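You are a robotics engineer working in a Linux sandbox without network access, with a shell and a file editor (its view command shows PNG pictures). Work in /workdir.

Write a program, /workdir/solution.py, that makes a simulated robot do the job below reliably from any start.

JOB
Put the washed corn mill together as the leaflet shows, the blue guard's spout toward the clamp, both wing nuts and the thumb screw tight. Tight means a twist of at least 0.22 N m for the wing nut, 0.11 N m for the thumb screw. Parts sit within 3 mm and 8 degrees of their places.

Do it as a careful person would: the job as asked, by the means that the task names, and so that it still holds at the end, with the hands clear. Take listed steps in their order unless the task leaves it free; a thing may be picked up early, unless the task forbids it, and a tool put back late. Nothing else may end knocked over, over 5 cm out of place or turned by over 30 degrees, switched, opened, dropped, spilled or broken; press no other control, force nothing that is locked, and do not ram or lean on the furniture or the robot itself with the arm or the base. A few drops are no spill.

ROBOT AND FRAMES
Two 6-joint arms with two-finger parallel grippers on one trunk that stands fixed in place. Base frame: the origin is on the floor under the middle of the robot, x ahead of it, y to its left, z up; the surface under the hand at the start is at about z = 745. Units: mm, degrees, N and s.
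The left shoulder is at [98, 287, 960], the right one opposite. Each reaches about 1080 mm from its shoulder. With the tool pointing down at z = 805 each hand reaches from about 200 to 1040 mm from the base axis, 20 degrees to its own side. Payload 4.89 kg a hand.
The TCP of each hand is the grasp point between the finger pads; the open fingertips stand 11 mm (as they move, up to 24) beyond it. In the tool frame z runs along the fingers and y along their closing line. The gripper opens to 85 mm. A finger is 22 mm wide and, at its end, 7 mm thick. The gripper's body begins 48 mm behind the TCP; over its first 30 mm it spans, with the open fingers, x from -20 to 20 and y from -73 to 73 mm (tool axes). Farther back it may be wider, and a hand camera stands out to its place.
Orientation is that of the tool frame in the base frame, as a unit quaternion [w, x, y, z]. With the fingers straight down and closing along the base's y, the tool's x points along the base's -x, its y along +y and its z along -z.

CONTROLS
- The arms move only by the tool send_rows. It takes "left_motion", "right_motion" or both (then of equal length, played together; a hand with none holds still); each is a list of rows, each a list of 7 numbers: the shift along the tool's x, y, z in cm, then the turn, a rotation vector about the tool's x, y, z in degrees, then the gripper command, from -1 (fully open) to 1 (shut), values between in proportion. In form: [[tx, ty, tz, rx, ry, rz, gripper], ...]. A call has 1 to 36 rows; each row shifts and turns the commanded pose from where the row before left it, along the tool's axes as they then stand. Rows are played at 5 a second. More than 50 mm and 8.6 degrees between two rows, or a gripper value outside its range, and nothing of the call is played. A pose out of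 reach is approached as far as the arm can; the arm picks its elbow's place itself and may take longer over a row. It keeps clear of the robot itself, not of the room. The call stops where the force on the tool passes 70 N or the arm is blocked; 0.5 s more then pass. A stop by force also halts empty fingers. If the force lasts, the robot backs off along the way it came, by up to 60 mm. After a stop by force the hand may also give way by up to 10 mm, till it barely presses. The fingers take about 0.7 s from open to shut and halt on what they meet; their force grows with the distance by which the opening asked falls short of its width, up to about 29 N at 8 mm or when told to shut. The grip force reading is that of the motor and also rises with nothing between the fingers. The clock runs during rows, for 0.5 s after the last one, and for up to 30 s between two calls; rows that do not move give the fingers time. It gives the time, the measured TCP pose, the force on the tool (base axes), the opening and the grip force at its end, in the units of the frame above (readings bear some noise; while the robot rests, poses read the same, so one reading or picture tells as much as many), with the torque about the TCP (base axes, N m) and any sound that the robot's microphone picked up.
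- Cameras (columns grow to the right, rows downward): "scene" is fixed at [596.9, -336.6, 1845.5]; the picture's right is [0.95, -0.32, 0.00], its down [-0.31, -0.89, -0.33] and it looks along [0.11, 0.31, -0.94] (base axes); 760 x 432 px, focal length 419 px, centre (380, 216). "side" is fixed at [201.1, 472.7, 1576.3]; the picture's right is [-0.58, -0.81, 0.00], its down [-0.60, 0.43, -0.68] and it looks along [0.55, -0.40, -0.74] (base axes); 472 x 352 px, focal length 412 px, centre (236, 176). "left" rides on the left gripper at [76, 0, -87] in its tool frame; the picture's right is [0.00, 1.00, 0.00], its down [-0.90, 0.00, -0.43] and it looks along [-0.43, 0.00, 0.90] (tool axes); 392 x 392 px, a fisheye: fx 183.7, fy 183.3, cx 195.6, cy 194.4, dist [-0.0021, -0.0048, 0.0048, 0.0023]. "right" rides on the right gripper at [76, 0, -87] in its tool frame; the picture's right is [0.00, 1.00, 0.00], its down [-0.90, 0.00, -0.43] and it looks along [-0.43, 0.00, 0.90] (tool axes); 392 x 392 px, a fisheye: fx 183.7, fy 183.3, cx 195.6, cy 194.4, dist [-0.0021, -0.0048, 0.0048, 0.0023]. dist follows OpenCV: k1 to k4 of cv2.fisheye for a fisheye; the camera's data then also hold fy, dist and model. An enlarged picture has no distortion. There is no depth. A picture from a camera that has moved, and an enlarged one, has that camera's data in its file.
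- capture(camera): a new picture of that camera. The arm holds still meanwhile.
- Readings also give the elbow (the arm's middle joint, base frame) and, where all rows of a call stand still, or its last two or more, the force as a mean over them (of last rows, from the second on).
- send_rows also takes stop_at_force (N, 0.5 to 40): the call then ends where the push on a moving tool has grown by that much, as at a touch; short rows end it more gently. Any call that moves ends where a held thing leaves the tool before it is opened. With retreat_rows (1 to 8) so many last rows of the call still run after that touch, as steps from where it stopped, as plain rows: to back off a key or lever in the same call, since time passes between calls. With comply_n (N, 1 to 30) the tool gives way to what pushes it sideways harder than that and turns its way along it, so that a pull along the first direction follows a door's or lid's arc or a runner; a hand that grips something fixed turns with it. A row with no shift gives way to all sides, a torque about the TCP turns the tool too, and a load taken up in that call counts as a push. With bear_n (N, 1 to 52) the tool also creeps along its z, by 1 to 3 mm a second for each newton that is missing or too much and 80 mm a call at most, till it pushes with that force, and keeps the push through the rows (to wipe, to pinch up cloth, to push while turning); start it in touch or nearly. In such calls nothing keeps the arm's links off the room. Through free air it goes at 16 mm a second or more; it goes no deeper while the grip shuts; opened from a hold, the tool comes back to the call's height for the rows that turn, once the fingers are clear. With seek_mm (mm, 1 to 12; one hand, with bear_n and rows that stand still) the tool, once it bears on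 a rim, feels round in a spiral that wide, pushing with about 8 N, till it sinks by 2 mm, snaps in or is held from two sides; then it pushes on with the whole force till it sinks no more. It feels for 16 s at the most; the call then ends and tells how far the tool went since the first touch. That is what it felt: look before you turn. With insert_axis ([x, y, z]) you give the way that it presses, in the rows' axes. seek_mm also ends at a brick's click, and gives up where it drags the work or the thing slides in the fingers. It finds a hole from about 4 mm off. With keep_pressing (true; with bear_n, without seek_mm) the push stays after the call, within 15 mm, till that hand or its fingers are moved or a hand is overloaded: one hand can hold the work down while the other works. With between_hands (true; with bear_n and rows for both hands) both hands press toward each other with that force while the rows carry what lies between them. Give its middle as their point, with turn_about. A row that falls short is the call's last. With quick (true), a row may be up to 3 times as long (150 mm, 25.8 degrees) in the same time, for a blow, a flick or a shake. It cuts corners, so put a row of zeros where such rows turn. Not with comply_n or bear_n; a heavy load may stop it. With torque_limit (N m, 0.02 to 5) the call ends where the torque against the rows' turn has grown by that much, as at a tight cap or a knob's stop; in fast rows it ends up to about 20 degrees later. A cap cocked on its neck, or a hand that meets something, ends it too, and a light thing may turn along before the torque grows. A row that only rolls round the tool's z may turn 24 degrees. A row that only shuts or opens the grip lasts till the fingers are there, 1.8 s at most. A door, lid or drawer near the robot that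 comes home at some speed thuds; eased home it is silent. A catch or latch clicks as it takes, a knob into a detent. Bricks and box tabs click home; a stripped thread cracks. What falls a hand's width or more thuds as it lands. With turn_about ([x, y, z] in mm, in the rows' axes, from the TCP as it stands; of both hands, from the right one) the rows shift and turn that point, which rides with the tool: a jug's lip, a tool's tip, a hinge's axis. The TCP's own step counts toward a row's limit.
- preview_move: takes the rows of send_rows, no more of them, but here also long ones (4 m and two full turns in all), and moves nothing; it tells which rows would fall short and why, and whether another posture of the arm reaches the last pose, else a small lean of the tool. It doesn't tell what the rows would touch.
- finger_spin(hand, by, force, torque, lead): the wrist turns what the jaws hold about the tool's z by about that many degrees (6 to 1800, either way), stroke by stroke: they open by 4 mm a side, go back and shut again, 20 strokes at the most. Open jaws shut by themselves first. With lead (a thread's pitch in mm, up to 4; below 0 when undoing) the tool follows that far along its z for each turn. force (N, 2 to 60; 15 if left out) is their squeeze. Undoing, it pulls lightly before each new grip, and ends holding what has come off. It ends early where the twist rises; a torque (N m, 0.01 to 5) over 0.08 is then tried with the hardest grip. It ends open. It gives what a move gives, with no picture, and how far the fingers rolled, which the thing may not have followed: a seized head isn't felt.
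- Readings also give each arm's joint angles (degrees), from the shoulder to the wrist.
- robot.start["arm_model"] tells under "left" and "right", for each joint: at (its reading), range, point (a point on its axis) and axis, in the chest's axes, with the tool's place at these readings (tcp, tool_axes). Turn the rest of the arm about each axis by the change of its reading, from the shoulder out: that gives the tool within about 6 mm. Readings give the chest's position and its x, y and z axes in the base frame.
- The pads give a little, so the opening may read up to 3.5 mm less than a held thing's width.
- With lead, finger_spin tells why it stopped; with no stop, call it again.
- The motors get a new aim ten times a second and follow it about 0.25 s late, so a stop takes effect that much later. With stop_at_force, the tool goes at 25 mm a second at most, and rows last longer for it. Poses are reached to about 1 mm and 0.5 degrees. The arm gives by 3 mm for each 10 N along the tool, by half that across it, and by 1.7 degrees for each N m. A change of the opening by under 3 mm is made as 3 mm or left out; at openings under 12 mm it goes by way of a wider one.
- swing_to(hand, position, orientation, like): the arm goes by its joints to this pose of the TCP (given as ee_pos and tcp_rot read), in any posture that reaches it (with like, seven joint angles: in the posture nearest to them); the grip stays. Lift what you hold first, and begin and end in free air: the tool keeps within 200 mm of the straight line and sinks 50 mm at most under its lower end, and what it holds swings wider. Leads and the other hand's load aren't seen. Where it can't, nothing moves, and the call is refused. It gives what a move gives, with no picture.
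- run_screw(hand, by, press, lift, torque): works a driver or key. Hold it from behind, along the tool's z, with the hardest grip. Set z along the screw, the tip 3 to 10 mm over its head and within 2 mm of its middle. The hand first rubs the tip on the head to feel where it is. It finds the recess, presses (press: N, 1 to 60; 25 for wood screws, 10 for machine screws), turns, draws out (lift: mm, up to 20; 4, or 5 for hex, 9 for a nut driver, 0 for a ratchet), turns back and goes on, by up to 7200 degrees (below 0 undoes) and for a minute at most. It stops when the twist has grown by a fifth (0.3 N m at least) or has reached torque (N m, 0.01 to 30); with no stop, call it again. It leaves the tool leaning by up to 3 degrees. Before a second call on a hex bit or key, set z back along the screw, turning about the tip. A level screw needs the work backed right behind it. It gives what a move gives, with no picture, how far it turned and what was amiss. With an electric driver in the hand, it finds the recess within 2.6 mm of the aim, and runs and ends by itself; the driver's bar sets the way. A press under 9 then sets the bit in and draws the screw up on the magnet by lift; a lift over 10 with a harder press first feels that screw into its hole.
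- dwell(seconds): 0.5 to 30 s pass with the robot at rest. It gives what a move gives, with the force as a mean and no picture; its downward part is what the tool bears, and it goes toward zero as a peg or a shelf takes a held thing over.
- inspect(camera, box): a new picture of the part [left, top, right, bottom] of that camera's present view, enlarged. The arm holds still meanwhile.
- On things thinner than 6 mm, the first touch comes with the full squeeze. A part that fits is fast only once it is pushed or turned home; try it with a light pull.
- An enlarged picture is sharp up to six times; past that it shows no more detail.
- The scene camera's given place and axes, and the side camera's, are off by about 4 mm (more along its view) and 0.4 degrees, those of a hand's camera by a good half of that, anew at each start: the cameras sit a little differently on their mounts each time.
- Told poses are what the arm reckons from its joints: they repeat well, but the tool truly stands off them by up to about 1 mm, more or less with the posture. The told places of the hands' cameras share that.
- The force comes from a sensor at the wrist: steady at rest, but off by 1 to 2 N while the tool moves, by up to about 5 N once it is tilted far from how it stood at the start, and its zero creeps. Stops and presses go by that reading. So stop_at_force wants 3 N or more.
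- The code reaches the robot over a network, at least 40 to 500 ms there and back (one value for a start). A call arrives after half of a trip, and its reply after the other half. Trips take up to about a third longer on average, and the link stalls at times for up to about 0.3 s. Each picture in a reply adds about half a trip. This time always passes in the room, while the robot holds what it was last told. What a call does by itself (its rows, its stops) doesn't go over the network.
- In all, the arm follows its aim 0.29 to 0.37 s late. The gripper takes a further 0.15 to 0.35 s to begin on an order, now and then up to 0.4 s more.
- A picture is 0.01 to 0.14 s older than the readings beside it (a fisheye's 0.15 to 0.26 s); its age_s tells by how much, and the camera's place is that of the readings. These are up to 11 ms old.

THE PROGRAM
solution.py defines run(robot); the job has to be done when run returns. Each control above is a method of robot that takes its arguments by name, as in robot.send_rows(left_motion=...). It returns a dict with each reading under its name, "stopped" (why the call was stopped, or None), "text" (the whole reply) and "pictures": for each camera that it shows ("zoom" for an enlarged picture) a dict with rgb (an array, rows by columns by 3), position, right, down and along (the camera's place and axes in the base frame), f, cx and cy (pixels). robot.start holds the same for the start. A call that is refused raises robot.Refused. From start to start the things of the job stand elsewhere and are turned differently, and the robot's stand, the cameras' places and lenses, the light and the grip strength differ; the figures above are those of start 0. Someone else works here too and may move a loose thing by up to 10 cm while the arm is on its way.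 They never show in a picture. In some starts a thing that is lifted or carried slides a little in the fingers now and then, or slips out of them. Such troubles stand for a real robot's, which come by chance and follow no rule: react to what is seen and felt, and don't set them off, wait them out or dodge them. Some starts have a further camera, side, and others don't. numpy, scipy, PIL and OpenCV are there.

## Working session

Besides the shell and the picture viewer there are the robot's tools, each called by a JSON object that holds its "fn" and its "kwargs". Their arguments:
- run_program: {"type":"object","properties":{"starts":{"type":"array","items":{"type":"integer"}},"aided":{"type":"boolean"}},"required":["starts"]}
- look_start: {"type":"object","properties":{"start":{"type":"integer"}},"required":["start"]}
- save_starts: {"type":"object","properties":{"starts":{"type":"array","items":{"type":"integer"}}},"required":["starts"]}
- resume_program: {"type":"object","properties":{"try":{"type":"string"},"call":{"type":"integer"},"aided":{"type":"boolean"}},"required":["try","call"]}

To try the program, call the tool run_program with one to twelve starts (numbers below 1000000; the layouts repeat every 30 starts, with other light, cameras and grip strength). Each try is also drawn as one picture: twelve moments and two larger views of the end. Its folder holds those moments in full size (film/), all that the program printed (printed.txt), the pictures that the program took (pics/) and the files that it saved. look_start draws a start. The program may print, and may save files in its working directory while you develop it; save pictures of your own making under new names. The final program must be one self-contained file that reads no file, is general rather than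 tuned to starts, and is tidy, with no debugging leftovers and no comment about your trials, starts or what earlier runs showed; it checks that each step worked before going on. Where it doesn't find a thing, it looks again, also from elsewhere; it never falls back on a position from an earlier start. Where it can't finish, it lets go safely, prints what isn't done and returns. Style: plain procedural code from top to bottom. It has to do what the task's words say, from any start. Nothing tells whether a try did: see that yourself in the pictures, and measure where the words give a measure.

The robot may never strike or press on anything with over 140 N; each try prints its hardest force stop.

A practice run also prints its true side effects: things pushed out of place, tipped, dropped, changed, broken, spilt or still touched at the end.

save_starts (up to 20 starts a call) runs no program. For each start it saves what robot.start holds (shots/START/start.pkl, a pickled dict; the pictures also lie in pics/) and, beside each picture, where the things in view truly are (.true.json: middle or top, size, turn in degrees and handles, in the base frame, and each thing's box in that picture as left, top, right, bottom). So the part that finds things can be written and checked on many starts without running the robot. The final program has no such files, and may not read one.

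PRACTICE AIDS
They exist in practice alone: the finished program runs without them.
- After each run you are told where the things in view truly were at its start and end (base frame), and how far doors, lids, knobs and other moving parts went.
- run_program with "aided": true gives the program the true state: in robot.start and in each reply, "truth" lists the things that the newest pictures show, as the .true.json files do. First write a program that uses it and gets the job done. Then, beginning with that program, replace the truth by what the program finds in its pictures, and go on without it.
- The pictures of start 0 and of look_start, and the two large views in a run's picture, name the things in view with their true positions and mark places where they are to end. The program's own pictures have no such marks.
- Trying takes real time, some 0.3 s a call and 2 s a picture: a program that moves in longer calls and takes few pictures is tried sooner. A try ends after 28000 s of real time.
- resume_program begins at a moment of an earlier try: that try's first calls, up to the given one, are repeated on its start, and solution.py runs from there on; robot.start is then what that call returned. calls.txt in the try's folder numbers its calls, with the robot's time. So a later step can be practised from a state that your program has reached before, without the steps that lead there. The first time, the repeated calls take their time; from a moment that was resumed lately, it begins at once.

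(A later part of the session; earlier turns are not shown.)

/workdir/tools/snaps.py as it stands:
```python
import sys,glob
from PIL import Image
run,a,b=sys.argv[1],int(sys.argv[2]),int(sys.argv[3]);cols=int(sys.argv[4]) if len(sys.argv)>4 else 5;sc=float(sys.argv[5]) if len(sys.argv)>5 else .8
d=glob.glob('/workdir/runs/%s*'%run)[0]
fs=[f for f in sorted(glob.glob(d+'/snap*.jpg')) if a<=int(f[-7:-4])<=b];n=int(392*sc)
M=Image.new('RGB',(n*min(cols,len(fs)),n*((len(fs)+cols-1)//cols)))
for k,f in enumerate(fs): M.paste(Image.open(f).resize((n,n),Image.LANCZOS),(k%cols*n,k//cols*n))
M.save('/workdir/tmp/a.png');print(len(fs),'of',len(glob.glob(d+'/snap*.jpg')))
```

View /workdir/runs/034_start3/film.png

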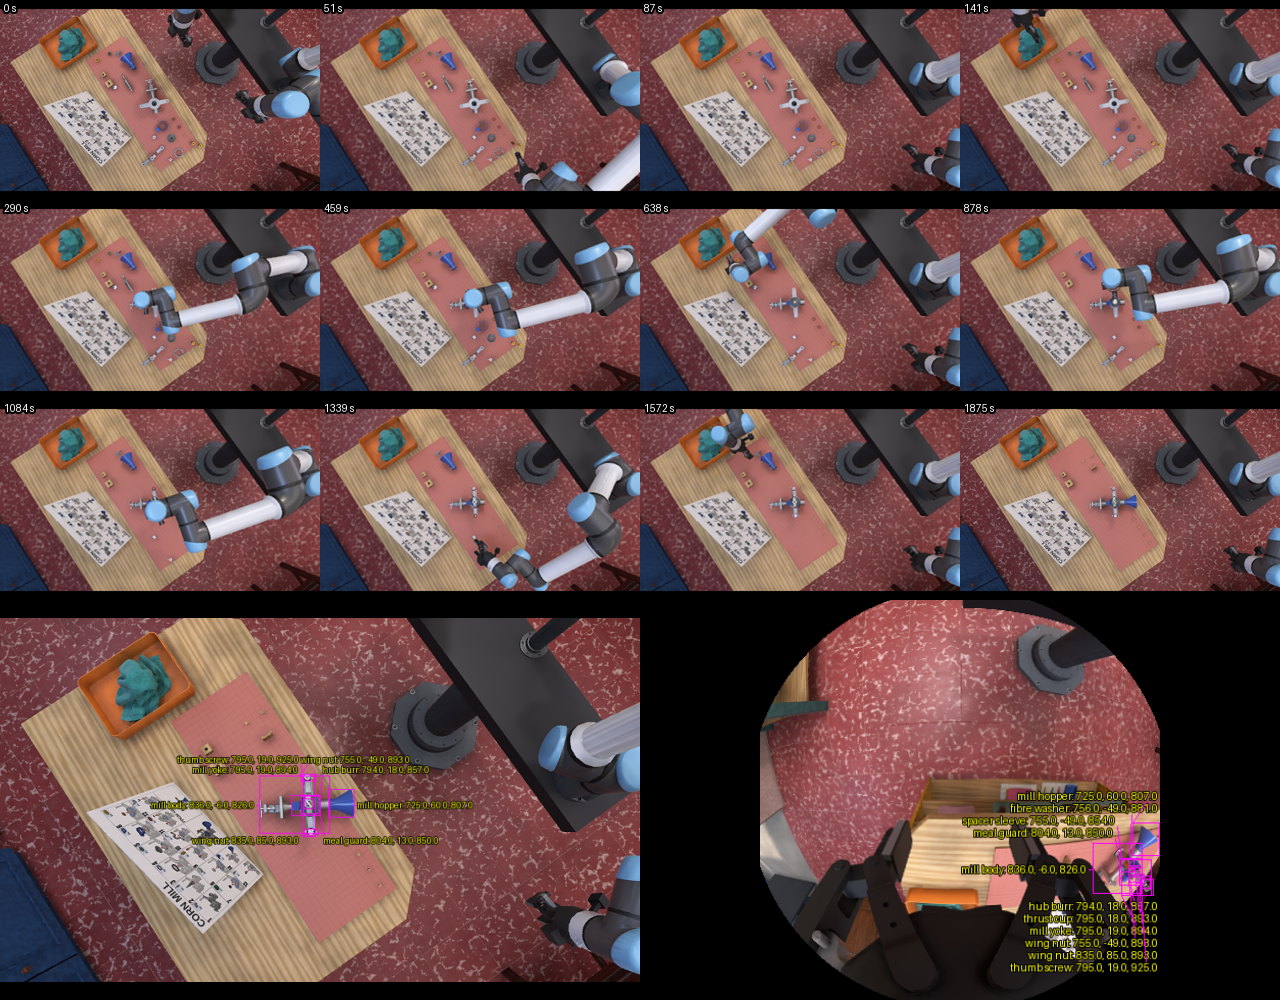

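```bash
cd /workdir; grep -v "stroke" runs/034_start3/log.txt | cut -c1-200 | sed 's/  */ /g' | grep -v "shut off\|^ *[0-9.]* held\|option"; ./py tools/snaps.py 034_start9 126 133 4 0.8
```

```text
 39.2 overview bench [864.56 -44.25 754. ] yaw 0.0 tilt 0.0 leaflet [216.18 -53.25 -9. ] yaw 10.2 tilt 0.0
 194.7 mount left [-2.17 2.48 -5.97] [ 0.16 -0.15 -0.03] [801.1 20.34 753.14] [0.67 0.72 0.69 0.71] 0.554407913892487
 228.1 mount right [-1.14 -0.28 -2.53] [-0.1 -0.09 0.2 ] [799.92 22.3 753.37] [0.73 0.68 0.74 0.67] 0.5505719191260834
 228.1 scanned bench [865.13 -41.5 753.25] yaw -0.1 tilt 0.0 leaflet [212.41 -51.81 -3.14] yaw 10.7 tilt 0.0
body 99/0 | hoppe 99/91 | yoke 99/4 | auger 99/91 | guard 99/0 | hub b 99/0 | ring 99/0 | thumb 99/102 | wing 99/0 | wing 99/0 | cup 99/0 | thrus 99/0 | sleev 99/0 | sleev 99/0 | sprin 99/0 | washe
CHECKPOINT survey call 104 t 260.0
 260.0 plan body left pick [778.39 -29.15 818.18] yaw 67.2 tilt 179.8 place [838.69 -9.45 817.99] yaw 149.9 tilt 180.0 wide 48 48 cost 4.4
 274.3 centre body moved [ 0.91 -1.93 0.3 ] [0. 0. 0.] share 0.60 1 snap 1
 298.1 locate body [793.74 17.55 753.84] yaw 150.0 tilt 0.0 moved [ 1.92 -0.88 -0.91] [ 0.2 -0.2 0.1] share 0.63 2 snap 3
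CHECKPOINT 00 call 123 t 301.3
 315.6 locate auger [ 873.21 -122.57 769.17] yaw -3.2 tilt 90.1 moved [ 2.65 -0.61 0.46] [ 7.5 120.9 1.5] share 0.43 2 snap 5
 315.6 plan auger right pick [ 867.45 -229.91 781.56] yaw -93.0 tilt 149.9 place [787.29 29.1 871.39] yaw -60.7 tilt 120.0 wide 35 35 cost 7.3
 327.5 centre auger moved [-0.75 0.74 0.53] [0. 0. 0.] share 0.60 1 snap 7
 342.2 slid [ 1.74 0.77 -1.25] [-5.64 1.74 2.79] 0.48 True
 345.3 centre body moved [1.91 0.86 0.03] [ 0. 0. -11.9] share 0.21 1 snap 10
 345.3 plan auger right pick [788.5 26.1 961.8] yaw -57.3 tilt 121.3 place [ 864.75 -251.27 859.41] yaw -87.3 tilt 121.3 wide 85 35 cost 3.5
 370.6 locate body [792.72 19.62 753.22] yaw 150.0 tilt 0.0 moved [-1.03 2.1 -0.53] [0. 0. 0.1] share 0.55 2 snap 11
 379.3 locate auger [ 866.5 -260.04 754.28] yaw 44.0 tilt 0.0 moved [ 1.62 1.21 -2.57] [ 0.2 -0.2 -0.9] share 0.58 2 snap 13
 379.3 plan auger right pick [ 866.64 -260.1 869.05] yaw -136.9 tilt 180.0 place [792.72 19.61 878.52] yaw -150.0 tilt 180.0 wide 33 33 cost 1.5
 388.4 centre auger moved [-0.22 -0.12 -0.04] [0. 0. 0.] share 0.61 1 snap 15
 400.2 centre body moved [ 0.18 -0.06 0.02] [ 0. 0. -0.3] share 0.59 1 snap 17
 415.7 probe 0 height 6.3 [792.6, 18.9, 877.8] F [-0.4, 1.1, -2.4] M [-0.13, -0.03, -0.01] open 11.9 | 
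 423.3 mill [-0.06 0.17 -0. ] [0. 0. 0.1] 1371 0.52
 423.3 check auger off [ 0.42 -0.8 0.48] yaw -3.1 tilt 0.0 share 0.54 2 snap 18
 423.3 FITTED 0 auger
CHECKPOINT 01 call 180 t 427.3
 440.6 locate ring burr [848.99 359.93 755.27] yaw 10.7 tilt 0.0 moved [-0.83 0.3 1.2 ] [0. 0. 0.] share 0.63 2 snap 20
 440.6 plan ring burr left pick [849.59 360.41 776.47] yaw -139.4 tilt 180.0 place [792.6 19.68 860.94] yaw -179.8 tilt 180.0 wide 69 69 cost 1.3
 445.2 centre ring burr moved [-0.02 0.41 0.05] [0. 0. 0.] share 0.70 1 snap 22
 458.8 centre body moved [ 1.68 -1.8 0.27] [ 0. 0. -0.1] share 0.54 1 snap 24
 471.1 probe 0 height 0.3 [794.4, 18.3, 861.0] F [-0.6, -0.1, 4.9] M [0.02, 0.03, 0.0] open 47.2 | 
 479.8 mill [ 1.37 -1.92 0. ] [ 0. 0. -0.1] 1243 0.48
 479.8 check ring burr off [-0.2 0.06 1.21] yaw -0.3 tilt 0.0 share 0.61 2 snap 25
 479.8 FITTED 1 ring burr
CHECKPOINT 02 call 207 t 485.0
 493.7 locate hub burr [835.19 258.78 754.41] yaw 89.7 tilt 0.0 moved [-0.18 0.14 0.43] [ 0. 0. -0.6] share 0.79 2 snap 27
 493.7 plan hub burr left pick [835.41 258.72 788.49] yaw 135.0 tilt 180.0 place [794.02 17.86 881.46] yaw 162.0 tilt 180.0 wide 48 48 cost 1.3
 500.3 centre hub burr moved [-0.33 0.37 -0.09] [0. 0. 0.] share 0.80 1 snap 29
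 513.2 slid [-0.25 -0.17 1.03] [-0.08 0.11 4.6 ] 0.74 True
 516.1 centre auger moved [-0.97 0.04 -0.18] [ 0. 0. -5.] share 0.33 1 snap 32
 527.9 probe 0 height 1.0 [793.0, 18.3, 882.8] F [-0.2, -0.2, 1.0] M [-0.05, -0.1, 0.0] open 26.7 | 
 535.9 mill [-0.04 -0.25 -0. ] [ 0. 0. -0.2] 1147 0.47
 535.9 check hub burr off [0.6 0.58 1.43] yaw -3.2 tilt 0.0 share 0.61 2 snap 33
 535.9 FITTED 2 hub burr
CHECKPOINT 03 call 237 t 540.5
 548.7 locate guard [835.55 164.26 753.99] yaw -180.0 tilt 0.0 moved [ 0.4 0.56 -0.47] [0. 0. 0.3] share 0.64 2 snap 35
 548.7 plan guard left pick [835.54 164.3 776.12] yaw -150.0 tilt 180.0 place [794.08 17.77 860.59] yaw 179.8 tilt 180.0 wide 83 83 cost 1.1
 553.6 centre guard moved [0.3 0.41 0.1 ] [0. 0. 0.] share 0.70 1 snap 37
 call 250 STOPPED stopped in row 2 (left hand): the held thing left the tool; the commanded pose is now the measured one
 575.2 locate guard [831.42 163.83 754.6 ] yaw 174.4 tilt 0.0 moved [-4.71 -1.71 1.25] [-0.1 0.1 -5.3] share 0.79 2 snap 39
 575.2 plan guard left pick [831.48 163.8 776.12] yaw 144.4 tilt 180.0 place [794.08 17.77 860.59] yaw 119.8 tilt 180.0 wide 83 83 cost 1.2
 580.2 centre guard moved [ 0.52 -0.2 0.13] [0. 0. 0.] share 0.66 1 snap 41
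 592.9 centre body moved [-0.19 -0.39 0.04] [0. 0. 0.2] share 0.63 1 snap 43
 605.2 probe 0 height 0.9 [794.3, 17.9, 861.4] F [-1.6, 1.9, 5.9] M [-0.26, 0.04, -0.04] open 61.7 | 
 613.7 mill [-0.05 0.19 0. ] [0. 0. 0.1] 1882 0.54
 613.7 check guard off [-0.03 0.16 1.51] yaw 1.0 tilt 0.0 share 0.71 2 snap 44
 613.7 FITTED 3 guard
CHECKPOINT 04 call 280 t 619.0
 634.8 locate thrust ring [ 947.61 -426.81 754.17] yaw 15.5 tilt 0.0 moved [0.07 0.42 1.13] [ 0. 0. -6.1] share 0.77 2 snap 46
 634.8 plan thrust ring right pick [ 947.75 -426.82 778.39] yaw 171.2 tilt 180.0 place [793.98 17.87 890.85] yaw -153.1 tilt 180.0 wide 49 49 cost 1.4
 640.0 centre thrust ring moved [0.35 0.19 0.06] [0. 0. 0.] share 0.87 1 snap 48
 653.2 centre auger moved [-1.1 2.71 0.04] [0. 0. 0.] share 0.59 1 snap 50
 662.6 probe 0 height 0.8 [792.9, 20.6, 890.9] F [-0.4, 1.1, -0.1] M [-0.17, -0.05, 0.01] open 26.1 | 
 670.4 mill [-1.39 1.63 0. ] [0. 0. 0.] 531 0.49
 670.4 check thrust ring off [0.29 0.52 0.64] yaw -34.6 tilt 0.0 share 0.68 2 snap 51
 670.4 FITTED 4 thrust ring
CHECKPOINT 05 call 308 t 674.4
 684.0 locate spring [ 856.77 -416.12 753.05] yaw -24.4 tilt 0.0 moved [-0.67 0.51 4.6 ] [ 0. 0. -1.5] share 0.56 2 snap 53
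 684.0 plan spring right pick [ 856.77 -416.12 779.04] yaw 172.8 tilt 180.0 place [792.61 19.53 898.2 ] yaw -153.2 tilt 180.0 wide 44 44 cost 1.0
 689.4 centre spring moved [1.02 0.24 0.19] [0. 0. 0.] share 0.68 1 snap 55
 703.2 centre auger moved [0.46 0.3 0.12] [0. 0. 0.] share 0.63 1 snap 57
 712.0 probe 0 height 0.2 [793.1, 20.7, 897.1] F [-0.4, 1.2, 1.0] M [-0.15, -0.08, 0.0] open 20.5 | 
 720.8 mill [0.19 0.4 0. ] [0. 0. 0.3] 461 0.46
 720.8 check spring off [-0.91 -0.22 1.48] yaw 29.2 tilt 0.0 share 0.48 2 snap 58
 720.8 FITTED 5 spring
CHECKPOINT 06 call 335 t 724.9
 735.5 locate cup [ 950.21 -212.44 754.89] yaw 16.0 tilt 0.0 moved [0.36 0.09 1.78] [0. 0. 2.1] share 0.73 2 snap 60
 735.5 plan cup right pick [ 950.26 -217.99 780.31] yaw 88.2 tilt 165.0 place [793.87 14.23 912.28] yaw 102.1 tilt 165.0 wide 32 47 cost 4.2
 746.3 centre cup moved [ 0.23 -0.16 0.01] [0. 0. 0.] share 0.67 1 snap 62
 760.8 locate cup [ 950.81 -212.3 753.84] yaw 14.6 tilt 0.0 moved [0.14 0.21 0.08] [0. 0. 1.4] share 0.60 2 snap 63
 760.8 plan cup right pick [ 950.82 -210.77 780.68] yaw 89.7 tilt 165.0 place [792.01 21.09 912.65] yaw 117.1 tilt 165.0 wide 47 47 cost 4.2
 766.3 centre cup moved [-0.37 0.18 -0.02] [0. 0. 0.] share 0.62 1 snap 65
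 778.9 centre auger moved [0. 0. 0.] [0. 0. 0.] share 0.00 1 snap 67
 778.9 plan cup right pick [792.3 21.6 928.9] yaw 114.6 tilt 165.0 place [ 864.06 -160.19 779.33] yaw 102.7 tilt 165.0 wide 85 47 cost 1.6
 800.4 locate body [793.01 19.57 753.09] yaw 150.1 tilt 0.0 moved [ 0.28 -0.23 -0.13] [ 0. 0. -0.1] share 0.51 2 snap 68
 808.2 locate cup [ 865.26 -160.63 752.84] yaw 27.8 tilt 0.0 moved [-0.1 0.35 -0.99] [ 0.2 0.1 -2.2] share 0.65 2 snap 70
 808.2 plan cup right pick [ 865.25 -160.61 778.64] yaw -165.6 tilt 180.0 place [793.01 19.57 911.4 ] yaw -153.0 tilt 180.0 wide 47 47 cost 1.3
 812.9 centre cup moved [ 0.06 -0.19 0. ] [0. 0. 0.] share 0.57 1 snap 72
 825.4 centre auger moved [-1.74 -0.2 -0.39] [0. 0. 0.] share 0.49 1 snap 74
 832.2 probe 0 height 0.6 [790.9, 19.2, 910.7] F [0.3, 0.9, 1.2] M [-0.11, -0.02, 0.0] open 24.8 | 
 840.1 mill [-0.1 -0.47 -0. ] [ 0. 0. -0.2] 472 0.47
 840.1 check cup off [-1.15 0.99 0.34] yaw -34.4 tilt 0.0 share 0.74 2 snap 75
 840.1 FITTED 6 cup
CHECKPOINT 07 call 400 t 844.2
 859.0 locate sleeve [742.3 359.3 753.64] yaw 31.2 tilt 0.0 moved [-0.73 0.34 0.97] [0. 0. 1.6] share 0.85 2 snap 77
 859.0 plan sleeve left pick [742.29 359.31 786.8 ] yaw 150.5 tilt 180.0 place [753.88 -48.23 891.25] yaw 149.9 tilt 180.0 wide 40 40 cost 1.3
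 864.9 centre sleeve moved [0.08 0.03 0.01] [0. 0. 0.] share 0.86 1 snap 79
 878.0 centre body moved [ 1.04 -2.06 0.36] [0. 0. 0.] share 0.73 1 snap 81
 887.2 probe 0 height 19.6 [754.5, -49.2, 891.5] F [-0.5, 1.0, 0.4] M [-0.15, -0.07, -0.01] open 16.8 | 
 895.5 mill [ 1.48 -1.37 -0. ] [0. 0. 0.] 902 0.51
 895.5 check sleeve off [-0.37 0.04 0.33] yaw 26.8 tilt 0.0 share 0.80 2 snap 82
 895.5 FITTED 7 sleeve
CHECKPOINT 08 call 427 t 899.5
 910.4 locate sleeve [713.92 398.78 745.61] yaw -10.8 tilt 0.0 moved [0.15 0.37 2.2 ] [ 0. 0. -20.7] share 0.63 2 snap 84
 910.4 plan sleeve left pick [713.56 398.85 777.91] yaw -174.1 tilt 180.0 place [833.66 85.35 891.25] yaw 164.9 tilt 180.0 wide 40 40 cost 0.7
 914.6 centre sleeve moved [ 0.42 -0.32 0.07] [0. 0. 0.] share 0.77 1 snap 86
 926.9 centre body moved [ 0.35 -0.03 0.07] [0. 0. 0.] share 0.72 1 snap 88
 936.1 probe 0 height 20.0 [833.9, 86.3, 891.5] F [0.2, 0.9, -0.5] M [-0.18, 0.08, 0.0] open 16.8 | 
 944.6 mill [-0.41 -0.08 -0. ] [0. 0. 0.5] 739 0.42
 944.6 check sleeve off [-0.34 -0.09 0.86] yaw 29.7 tilt 0.0 share 0.76 2 snap 89
 944.6 FITTED 8 sleeve
CHECKPOINT 09 call 453 t 948.5
 958.2 locate yoke [995.7 284.92 752.98] yaw 97.7 tilt 4.3 moved [0.13 0.73 0.67] [-0.1 -0.1 0. ] share 0.67 2 snap 91
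 958.2 plan yoke left pick [995.66 285.15 814.46] yaw -172.2 tilt 169.3 place [792.17 13.89 929.39] yaw -120.1 tilt 165.0 wide 45 45 cost 3.2
 963.8 centre yoke moved [-0.22 0.01 -0.06] [0. 0. 0.] share 0.67 1 snap 93
 977.1 centre body moved [-0.59 0.98 0.14] [0. 0. 0.6] share 0.41 1 snap 95
 987.5 probe 0 height 2.0 [791.9, 15.5, 931.8] F [-1.8, 1.7, -2.5] M [-0.21, -0.17, -0.12] open 24.8 | 
 996.9 mill [-0.34 0.01 0. ] [0. 0. 0.] 2089 0.56
 996.9 check yoke off [ 0.09 -0.34 1.5 ] yaw 0.5 tilt 0.0 share 0.65 2 snap 96
 996.9 FITTED 9 yoke
CHECKPOINT 10 call 480 t 1002.3
1010.7 locate washer [755.27 229.28 764.42] yaw 25.3 tilt 0.0 moved [-0.01 0.62 -0.27] [0. 0. 6.2] share 0.89 2 snap 98
1010.7 plan washer left pick [755.27 229.28 785.4 ] yaw 175.3 tilt 180.0 place [755.01 -49.58 904.57] yaw 149.9 tilt 180.0 wide 44 29 cost 1.2
1016.7 centre washer moved [-0.01 -0.09 -0. ] [0. 0. 0.] share 0.92 1 snap 100
1029.4 centre body moved [0.94 0.11 0.17] [0. 0. 0.] share 0.40 1 snap 102
 1035.4 probe 0 height 6.2 [755.6, -49.6, 904.6] F [-0.5, 1.8, 0.3] M [-0.27, -0.1, 0.0] open 22.1 | 
1043.6 mill [ 0.49 -0.21 0. ] [0. 0. 0.] 405 0.40
1043.6 check washer off [0.24 0.45 1.91] yaw -1.5 tilt 0.0 share 0.69 2 snap 103
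1043.6 FITTED 10 washer
CHECKPOINT 11 call 506 t 1047.4
1056.8 locate washer [755.52 169.13 764.01] yaw 35.8 tilt 0.0 moved [ 0.31 0.26 -1.15] [ 0. 0. 24.9] share 0.73 2 snap 105
1056.8 plan washer left pick [755.52 169.13 785. ] yaw 170.8 tilt 180.0 place [833.28 85.36 904.57] yaw 164.9 tilt 180.0 wide 44 29 cost 1.2
1061.4 centre washer moved [0.07 0.07 0.01] [0. 0. 0.] share 0.90 1 snap 107
1073.3 centre body moved [ 0.03 0.43 -0.01] [0. 0. 0.] share 0.51 1 snap 109
 1079.4 probe 0 height 6.0 [833.3, 85.6, 905.2] F [0.5, 1.9, 0.7] M [-0.29, 0.04, 0.0] open 21.4 | 
1087.5 mill [-0.37 -0.5 0. ] [0. 0. 0.3] 640 0.44
1087.5 check washer off [1.04 0.44 1.65] yaw 10.0 tilt 0.0 share 0.78 2 snap 110
1087.5 FITTED 11 washer
CHECKPOINT 12 call 532 t 1091.2
1100.2 locate wing nut [915.62 366.47 753.69] yaw 124.5 tilt 0.0 moved [-0.01 0.69 0.33] [0. 0. 0.1] share 0.66 2 snap 112
1100.2 plan wing nut left pick [915.62 366.47 779.88] yaw 124.5 tilt 180.0 place [754.83 -50.44 916.28] yaw 150.1 tilt 180.0 wide 39 39 cost 1.2
1106.6 centre wing nut moved [ 0.17 -0.46 0.09] [0. 0. 0.] share 0.71 1 snap 114
1120.3 centre body moved [-0.95 1.07 -0.3 ] [0. 0. 0.] share 0.47 1 snap 116
 1127.4 probe 0 height 0.5 [754.7, -49.2, 916.1] F [-0.5, 1.2, 1.3] M [-0.18, -0.07, -0.04] open 18.2 | 
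1135.0 mill [ 0.27 0.26 -0. ] [ 0. 0. -0.8] 1061 0.48
1135.0 check wing nut off [0.13 0.19 0.45] yaw 0.9 tilt 0.0 share 0.65 2 snap 117
1149.9 centre wing nut moved [-0.96 1.25 -0.31] [0. 0. 0.] share 0.69 1 snap 119
 call 613 STOPPED stopped in row 25 (right hand): the torque grew by the amount asked; the commanded pose is now the measured one
 call 625 STOPPED stopped in row 2 (right hand): the torque grew by the amount asked; the commanded pose is now the measured one
1318.0 tight 12 13 [ 0. -0.04 0.13 0.15 0.19 0.18 0.13 0.11 0.07 0.03 -0.02 0.05 -0.06 0.22 0.25 0.28 0.3 0.41 0.41] -0.01
1325.2 mill [-0.68 1.27 -0. ] [0. 0. 0.1] 759 0.47
1325.2 check wing nut off [0.07 0.34 1.67] yaw 26.9 tilt 0.0 share 0.58 2 snap 120
1325.2 FITTED 12 wing nut
CHECKPOINT 13 call 639 t 1329.2
1342.8 locate wing nut [922.29 191.99 754.31] yaw -177.3 tilt 0.0 moved [-0.05 0.37 0.52] [0. 0. 0.7] share 0.69 2 snap 122
1342.8 plan wing nut left pick [922.52 191.85 779.94] yaw -177.7 tilt 180.0 place [833.19 86.4 916.28] yaw 164.5 tilt 180.0 wide 39 39 cost 1.0
1347.3 centre wing nut moved [ 0.21 -0.04 0.04] [0. 0. 0.] share 0.67 1 snap 124
1359.1 centre body moved [-0.15 -1.28 0.03] [0. 0. 0.] share 0.42 1 snap 126
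 1364.5 probe 0 height 0.2 [833.9, 85.1, 916.5] F [-0.6, 1.1, 2.3] M [-0.12, -0.12, 0.01] open 18.2 | 
1372.3 mill [-0.09 -1.83 -0. ] [0. 0. 0.1] 849 0.44
1372.3 check wing nut off [-0.02 -0.81 0.29] yaw 0.1 tilt 0.0 share 0.63 2 snap 127
1379.3 centre wing nut moved [0.53 1.13 0.05] [0. 0. 0.] share 0.72 1 snap 129
 call 719 STOPPED stopped in row 16 (left hand): the torque grew by the amount asked; the commanded pose is now the measured one
 call 732 STOPPED stopped in row 3 (left hand): the torque grew by the amount asked; the commanded pose is now the measured one
1547.4 tight 12 13 [ 0. -0.03 0.12 0.11 0.14 0.17 0.18 0.15 0.1 0.09 0.04 -0.01 0. -0.06 0.21 0.24 0.31 0.37 0.35] 0.0
1556.5 mill [ 0.26 0.11 -0. ] [ 0. 0. -0.2] 493 0.46
1556.5 check wing nut off [ 0.61 -0.36 1.62] yaw 26.2 tilt 0.0 share 0.60 2 snap 130
1556.5 FITTED 13 wing nut
CHECKPOINT 14 call 745 t 1560.3
1574.8 locate thumb screw [ 782.19 -384.41 766.12] yaw 87.2 tilt 103.5 moved [-0.47 0.17 0.17] [-1.8 2. -0.9] share 0.41 2 snap 132
1574.8 plan thumb screw right pick [ 816.19 -385.87 779.36] yaw 177.0 tilt 166.5 place [772.95 17.62 938.09] yaw -52.5 tilt 90.0 wide 44 53 cost 9.0
1580.1 centre thumb screw moved [0.16 0.4 0.01] [0. 0. 0.] share 0.54 1 snap 134
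1595.8 slid [1.53 0.15 0.44] [-0.54 -4.31 1.34] 0.65 True
1598.7 centre yoke moved [-0.29 3.04 0.68] [0. 0. 0.] share 0.65 1 snap 137
 1606.4 probe 0 height 0.3 [772.6, 20.3, 942.6] F [-0.1, -0.5, 2.9] M [0.17, 0.24, 0.09] open 32.0 | 
1616.7 mill [-1.04 1.6 -0. ] [0. 0. 0.] 978 0.52
1616.7 check thumb screw off [ 0.81 -0.92 0.78] yaw 0.9 tilt 0.8 share 0.65 2 snap 138
1631.0 centre thumb screw moved [ 1.79 -1.56 0.3 ] [0. 0. 0.] share 0.69 1 snap 140
 call 830 STOPPED stopped in row 27 (left hand): the torque grew by the amount asked; the commanded pose is now the measured one
1784.4 tight 12 11 [ 0. -0.15 0.16 0.2 0.2 ] 0.01
1792.1 mill [ 1.81 -2.36 0. ] [ 0. 0. -0.1] 878 0.52
1792.1 check thumb screw off [ 0.98 -0.12 0.61] yaw 0.7 tilt 0.0 share 0.63 2 snap 141
1792.1 FITTED 14 thumb screw
CHECKPOINT 15 call 841 t 1795.5
1811.0 locate hopper [ 779.88 -230.84 796.88] yaw -0.1 tilt 90.0 moved [ 0.91 -0.06 0.77] [-0.9 -1.3 0. ] share 0.64 2 snap 143
1811.0 plan hopper right pick [ 779.86 -267.34 807.7 ] yaw -90.1 tilt 180.0 place [733. 49.32 818.31] yaw 149.3 tilt 160.7 wide 58 58 cost 3.4
1818.1 centre hopper moved [-0.37 -0.08 -0.01] [0. 0. 0.] share 0.69 1 snap 145
1832.9 centre body moved [0.81 1.28 0.11] [0. 0. 1.6] share 0.48 1 snap 147
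 1841.8 probe 0 height 2.6 [732.4, 52.8, 819.4] F [0.0, 1.5, 0.0] M [-0.26, 0.03, -0.05] open 35.6 | 
1866.5 mill [ 0.1 1.63 -0. ] [0. 0. 0.] 754 0.54
1866.5 check hopper off [-0.15 1.95 0.68] yaw 4.0 tilt 3.7 share 0.79 2 snap 148
1866.5 FITTED 15 hopper
8 of 156
```

View /workdir/tmp/a.png

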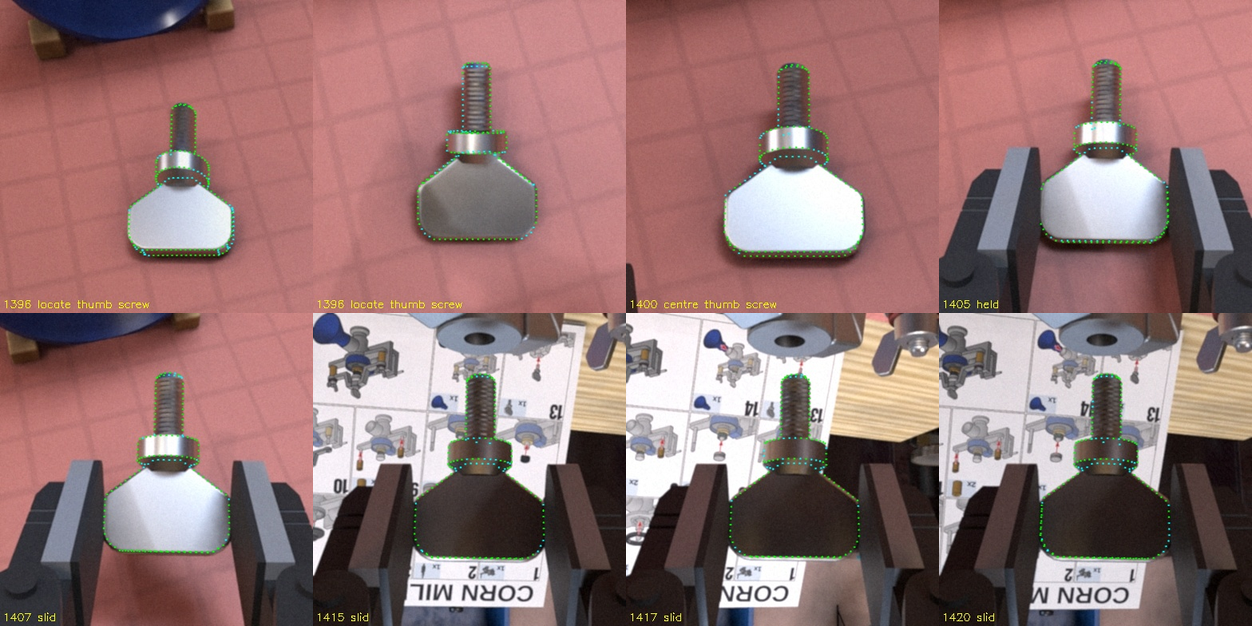

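```bash
cd /workdir; cat > tools/pick.py <<'EOF'
import sys,glob
from PIL import Image
d=glob.glob('/workdir/runs/%s*'%sys.argv[1])[0];ks=[int(a) for a in sys.argv[2:]];n=320;cols=min(4,len(ks))
M=Image.new('RGB',(n*cols,n*((len(ks)+cols-1)//cols)))
for i,k in enumerate(ks): M.paste(Image.open(d+'/snap%03d.jpg'%k).resize((n,n),Image.LANCZOS),(i%cols*n,i//cols*n))
M.save('/workdir/tmp/a.png')
EOF
./py tools/pick.py 034_start3 5 8 9 10 31 32 62 67; sed -n '340,350p' runs/034_start3/calls.txt | cut -c1-260; sed -n '668,674p' runs/034_start9/calls.txt | cut -c1-260
```

```text
340 735.9 s inspect
341 739.5 s send_rows
342 746.3 s send_rows
343 746.6 s inspect
344 748.2 s send_rows
345 749.9 s send_rows
346 751.6 s send_rows
347 753.0 s send_rows
348 756.3 s send_rows
349 758.3 s send_rows
350 758.7 s inspect
668 1306.1 s send_rows
669 1307.7 s send_rows
670 1310.2 s send_rows
671 1312.0 s send_rows
672 1319.1 s send_rows
673 1320.8 s send_rows
674 1323.4 s send_rows
```

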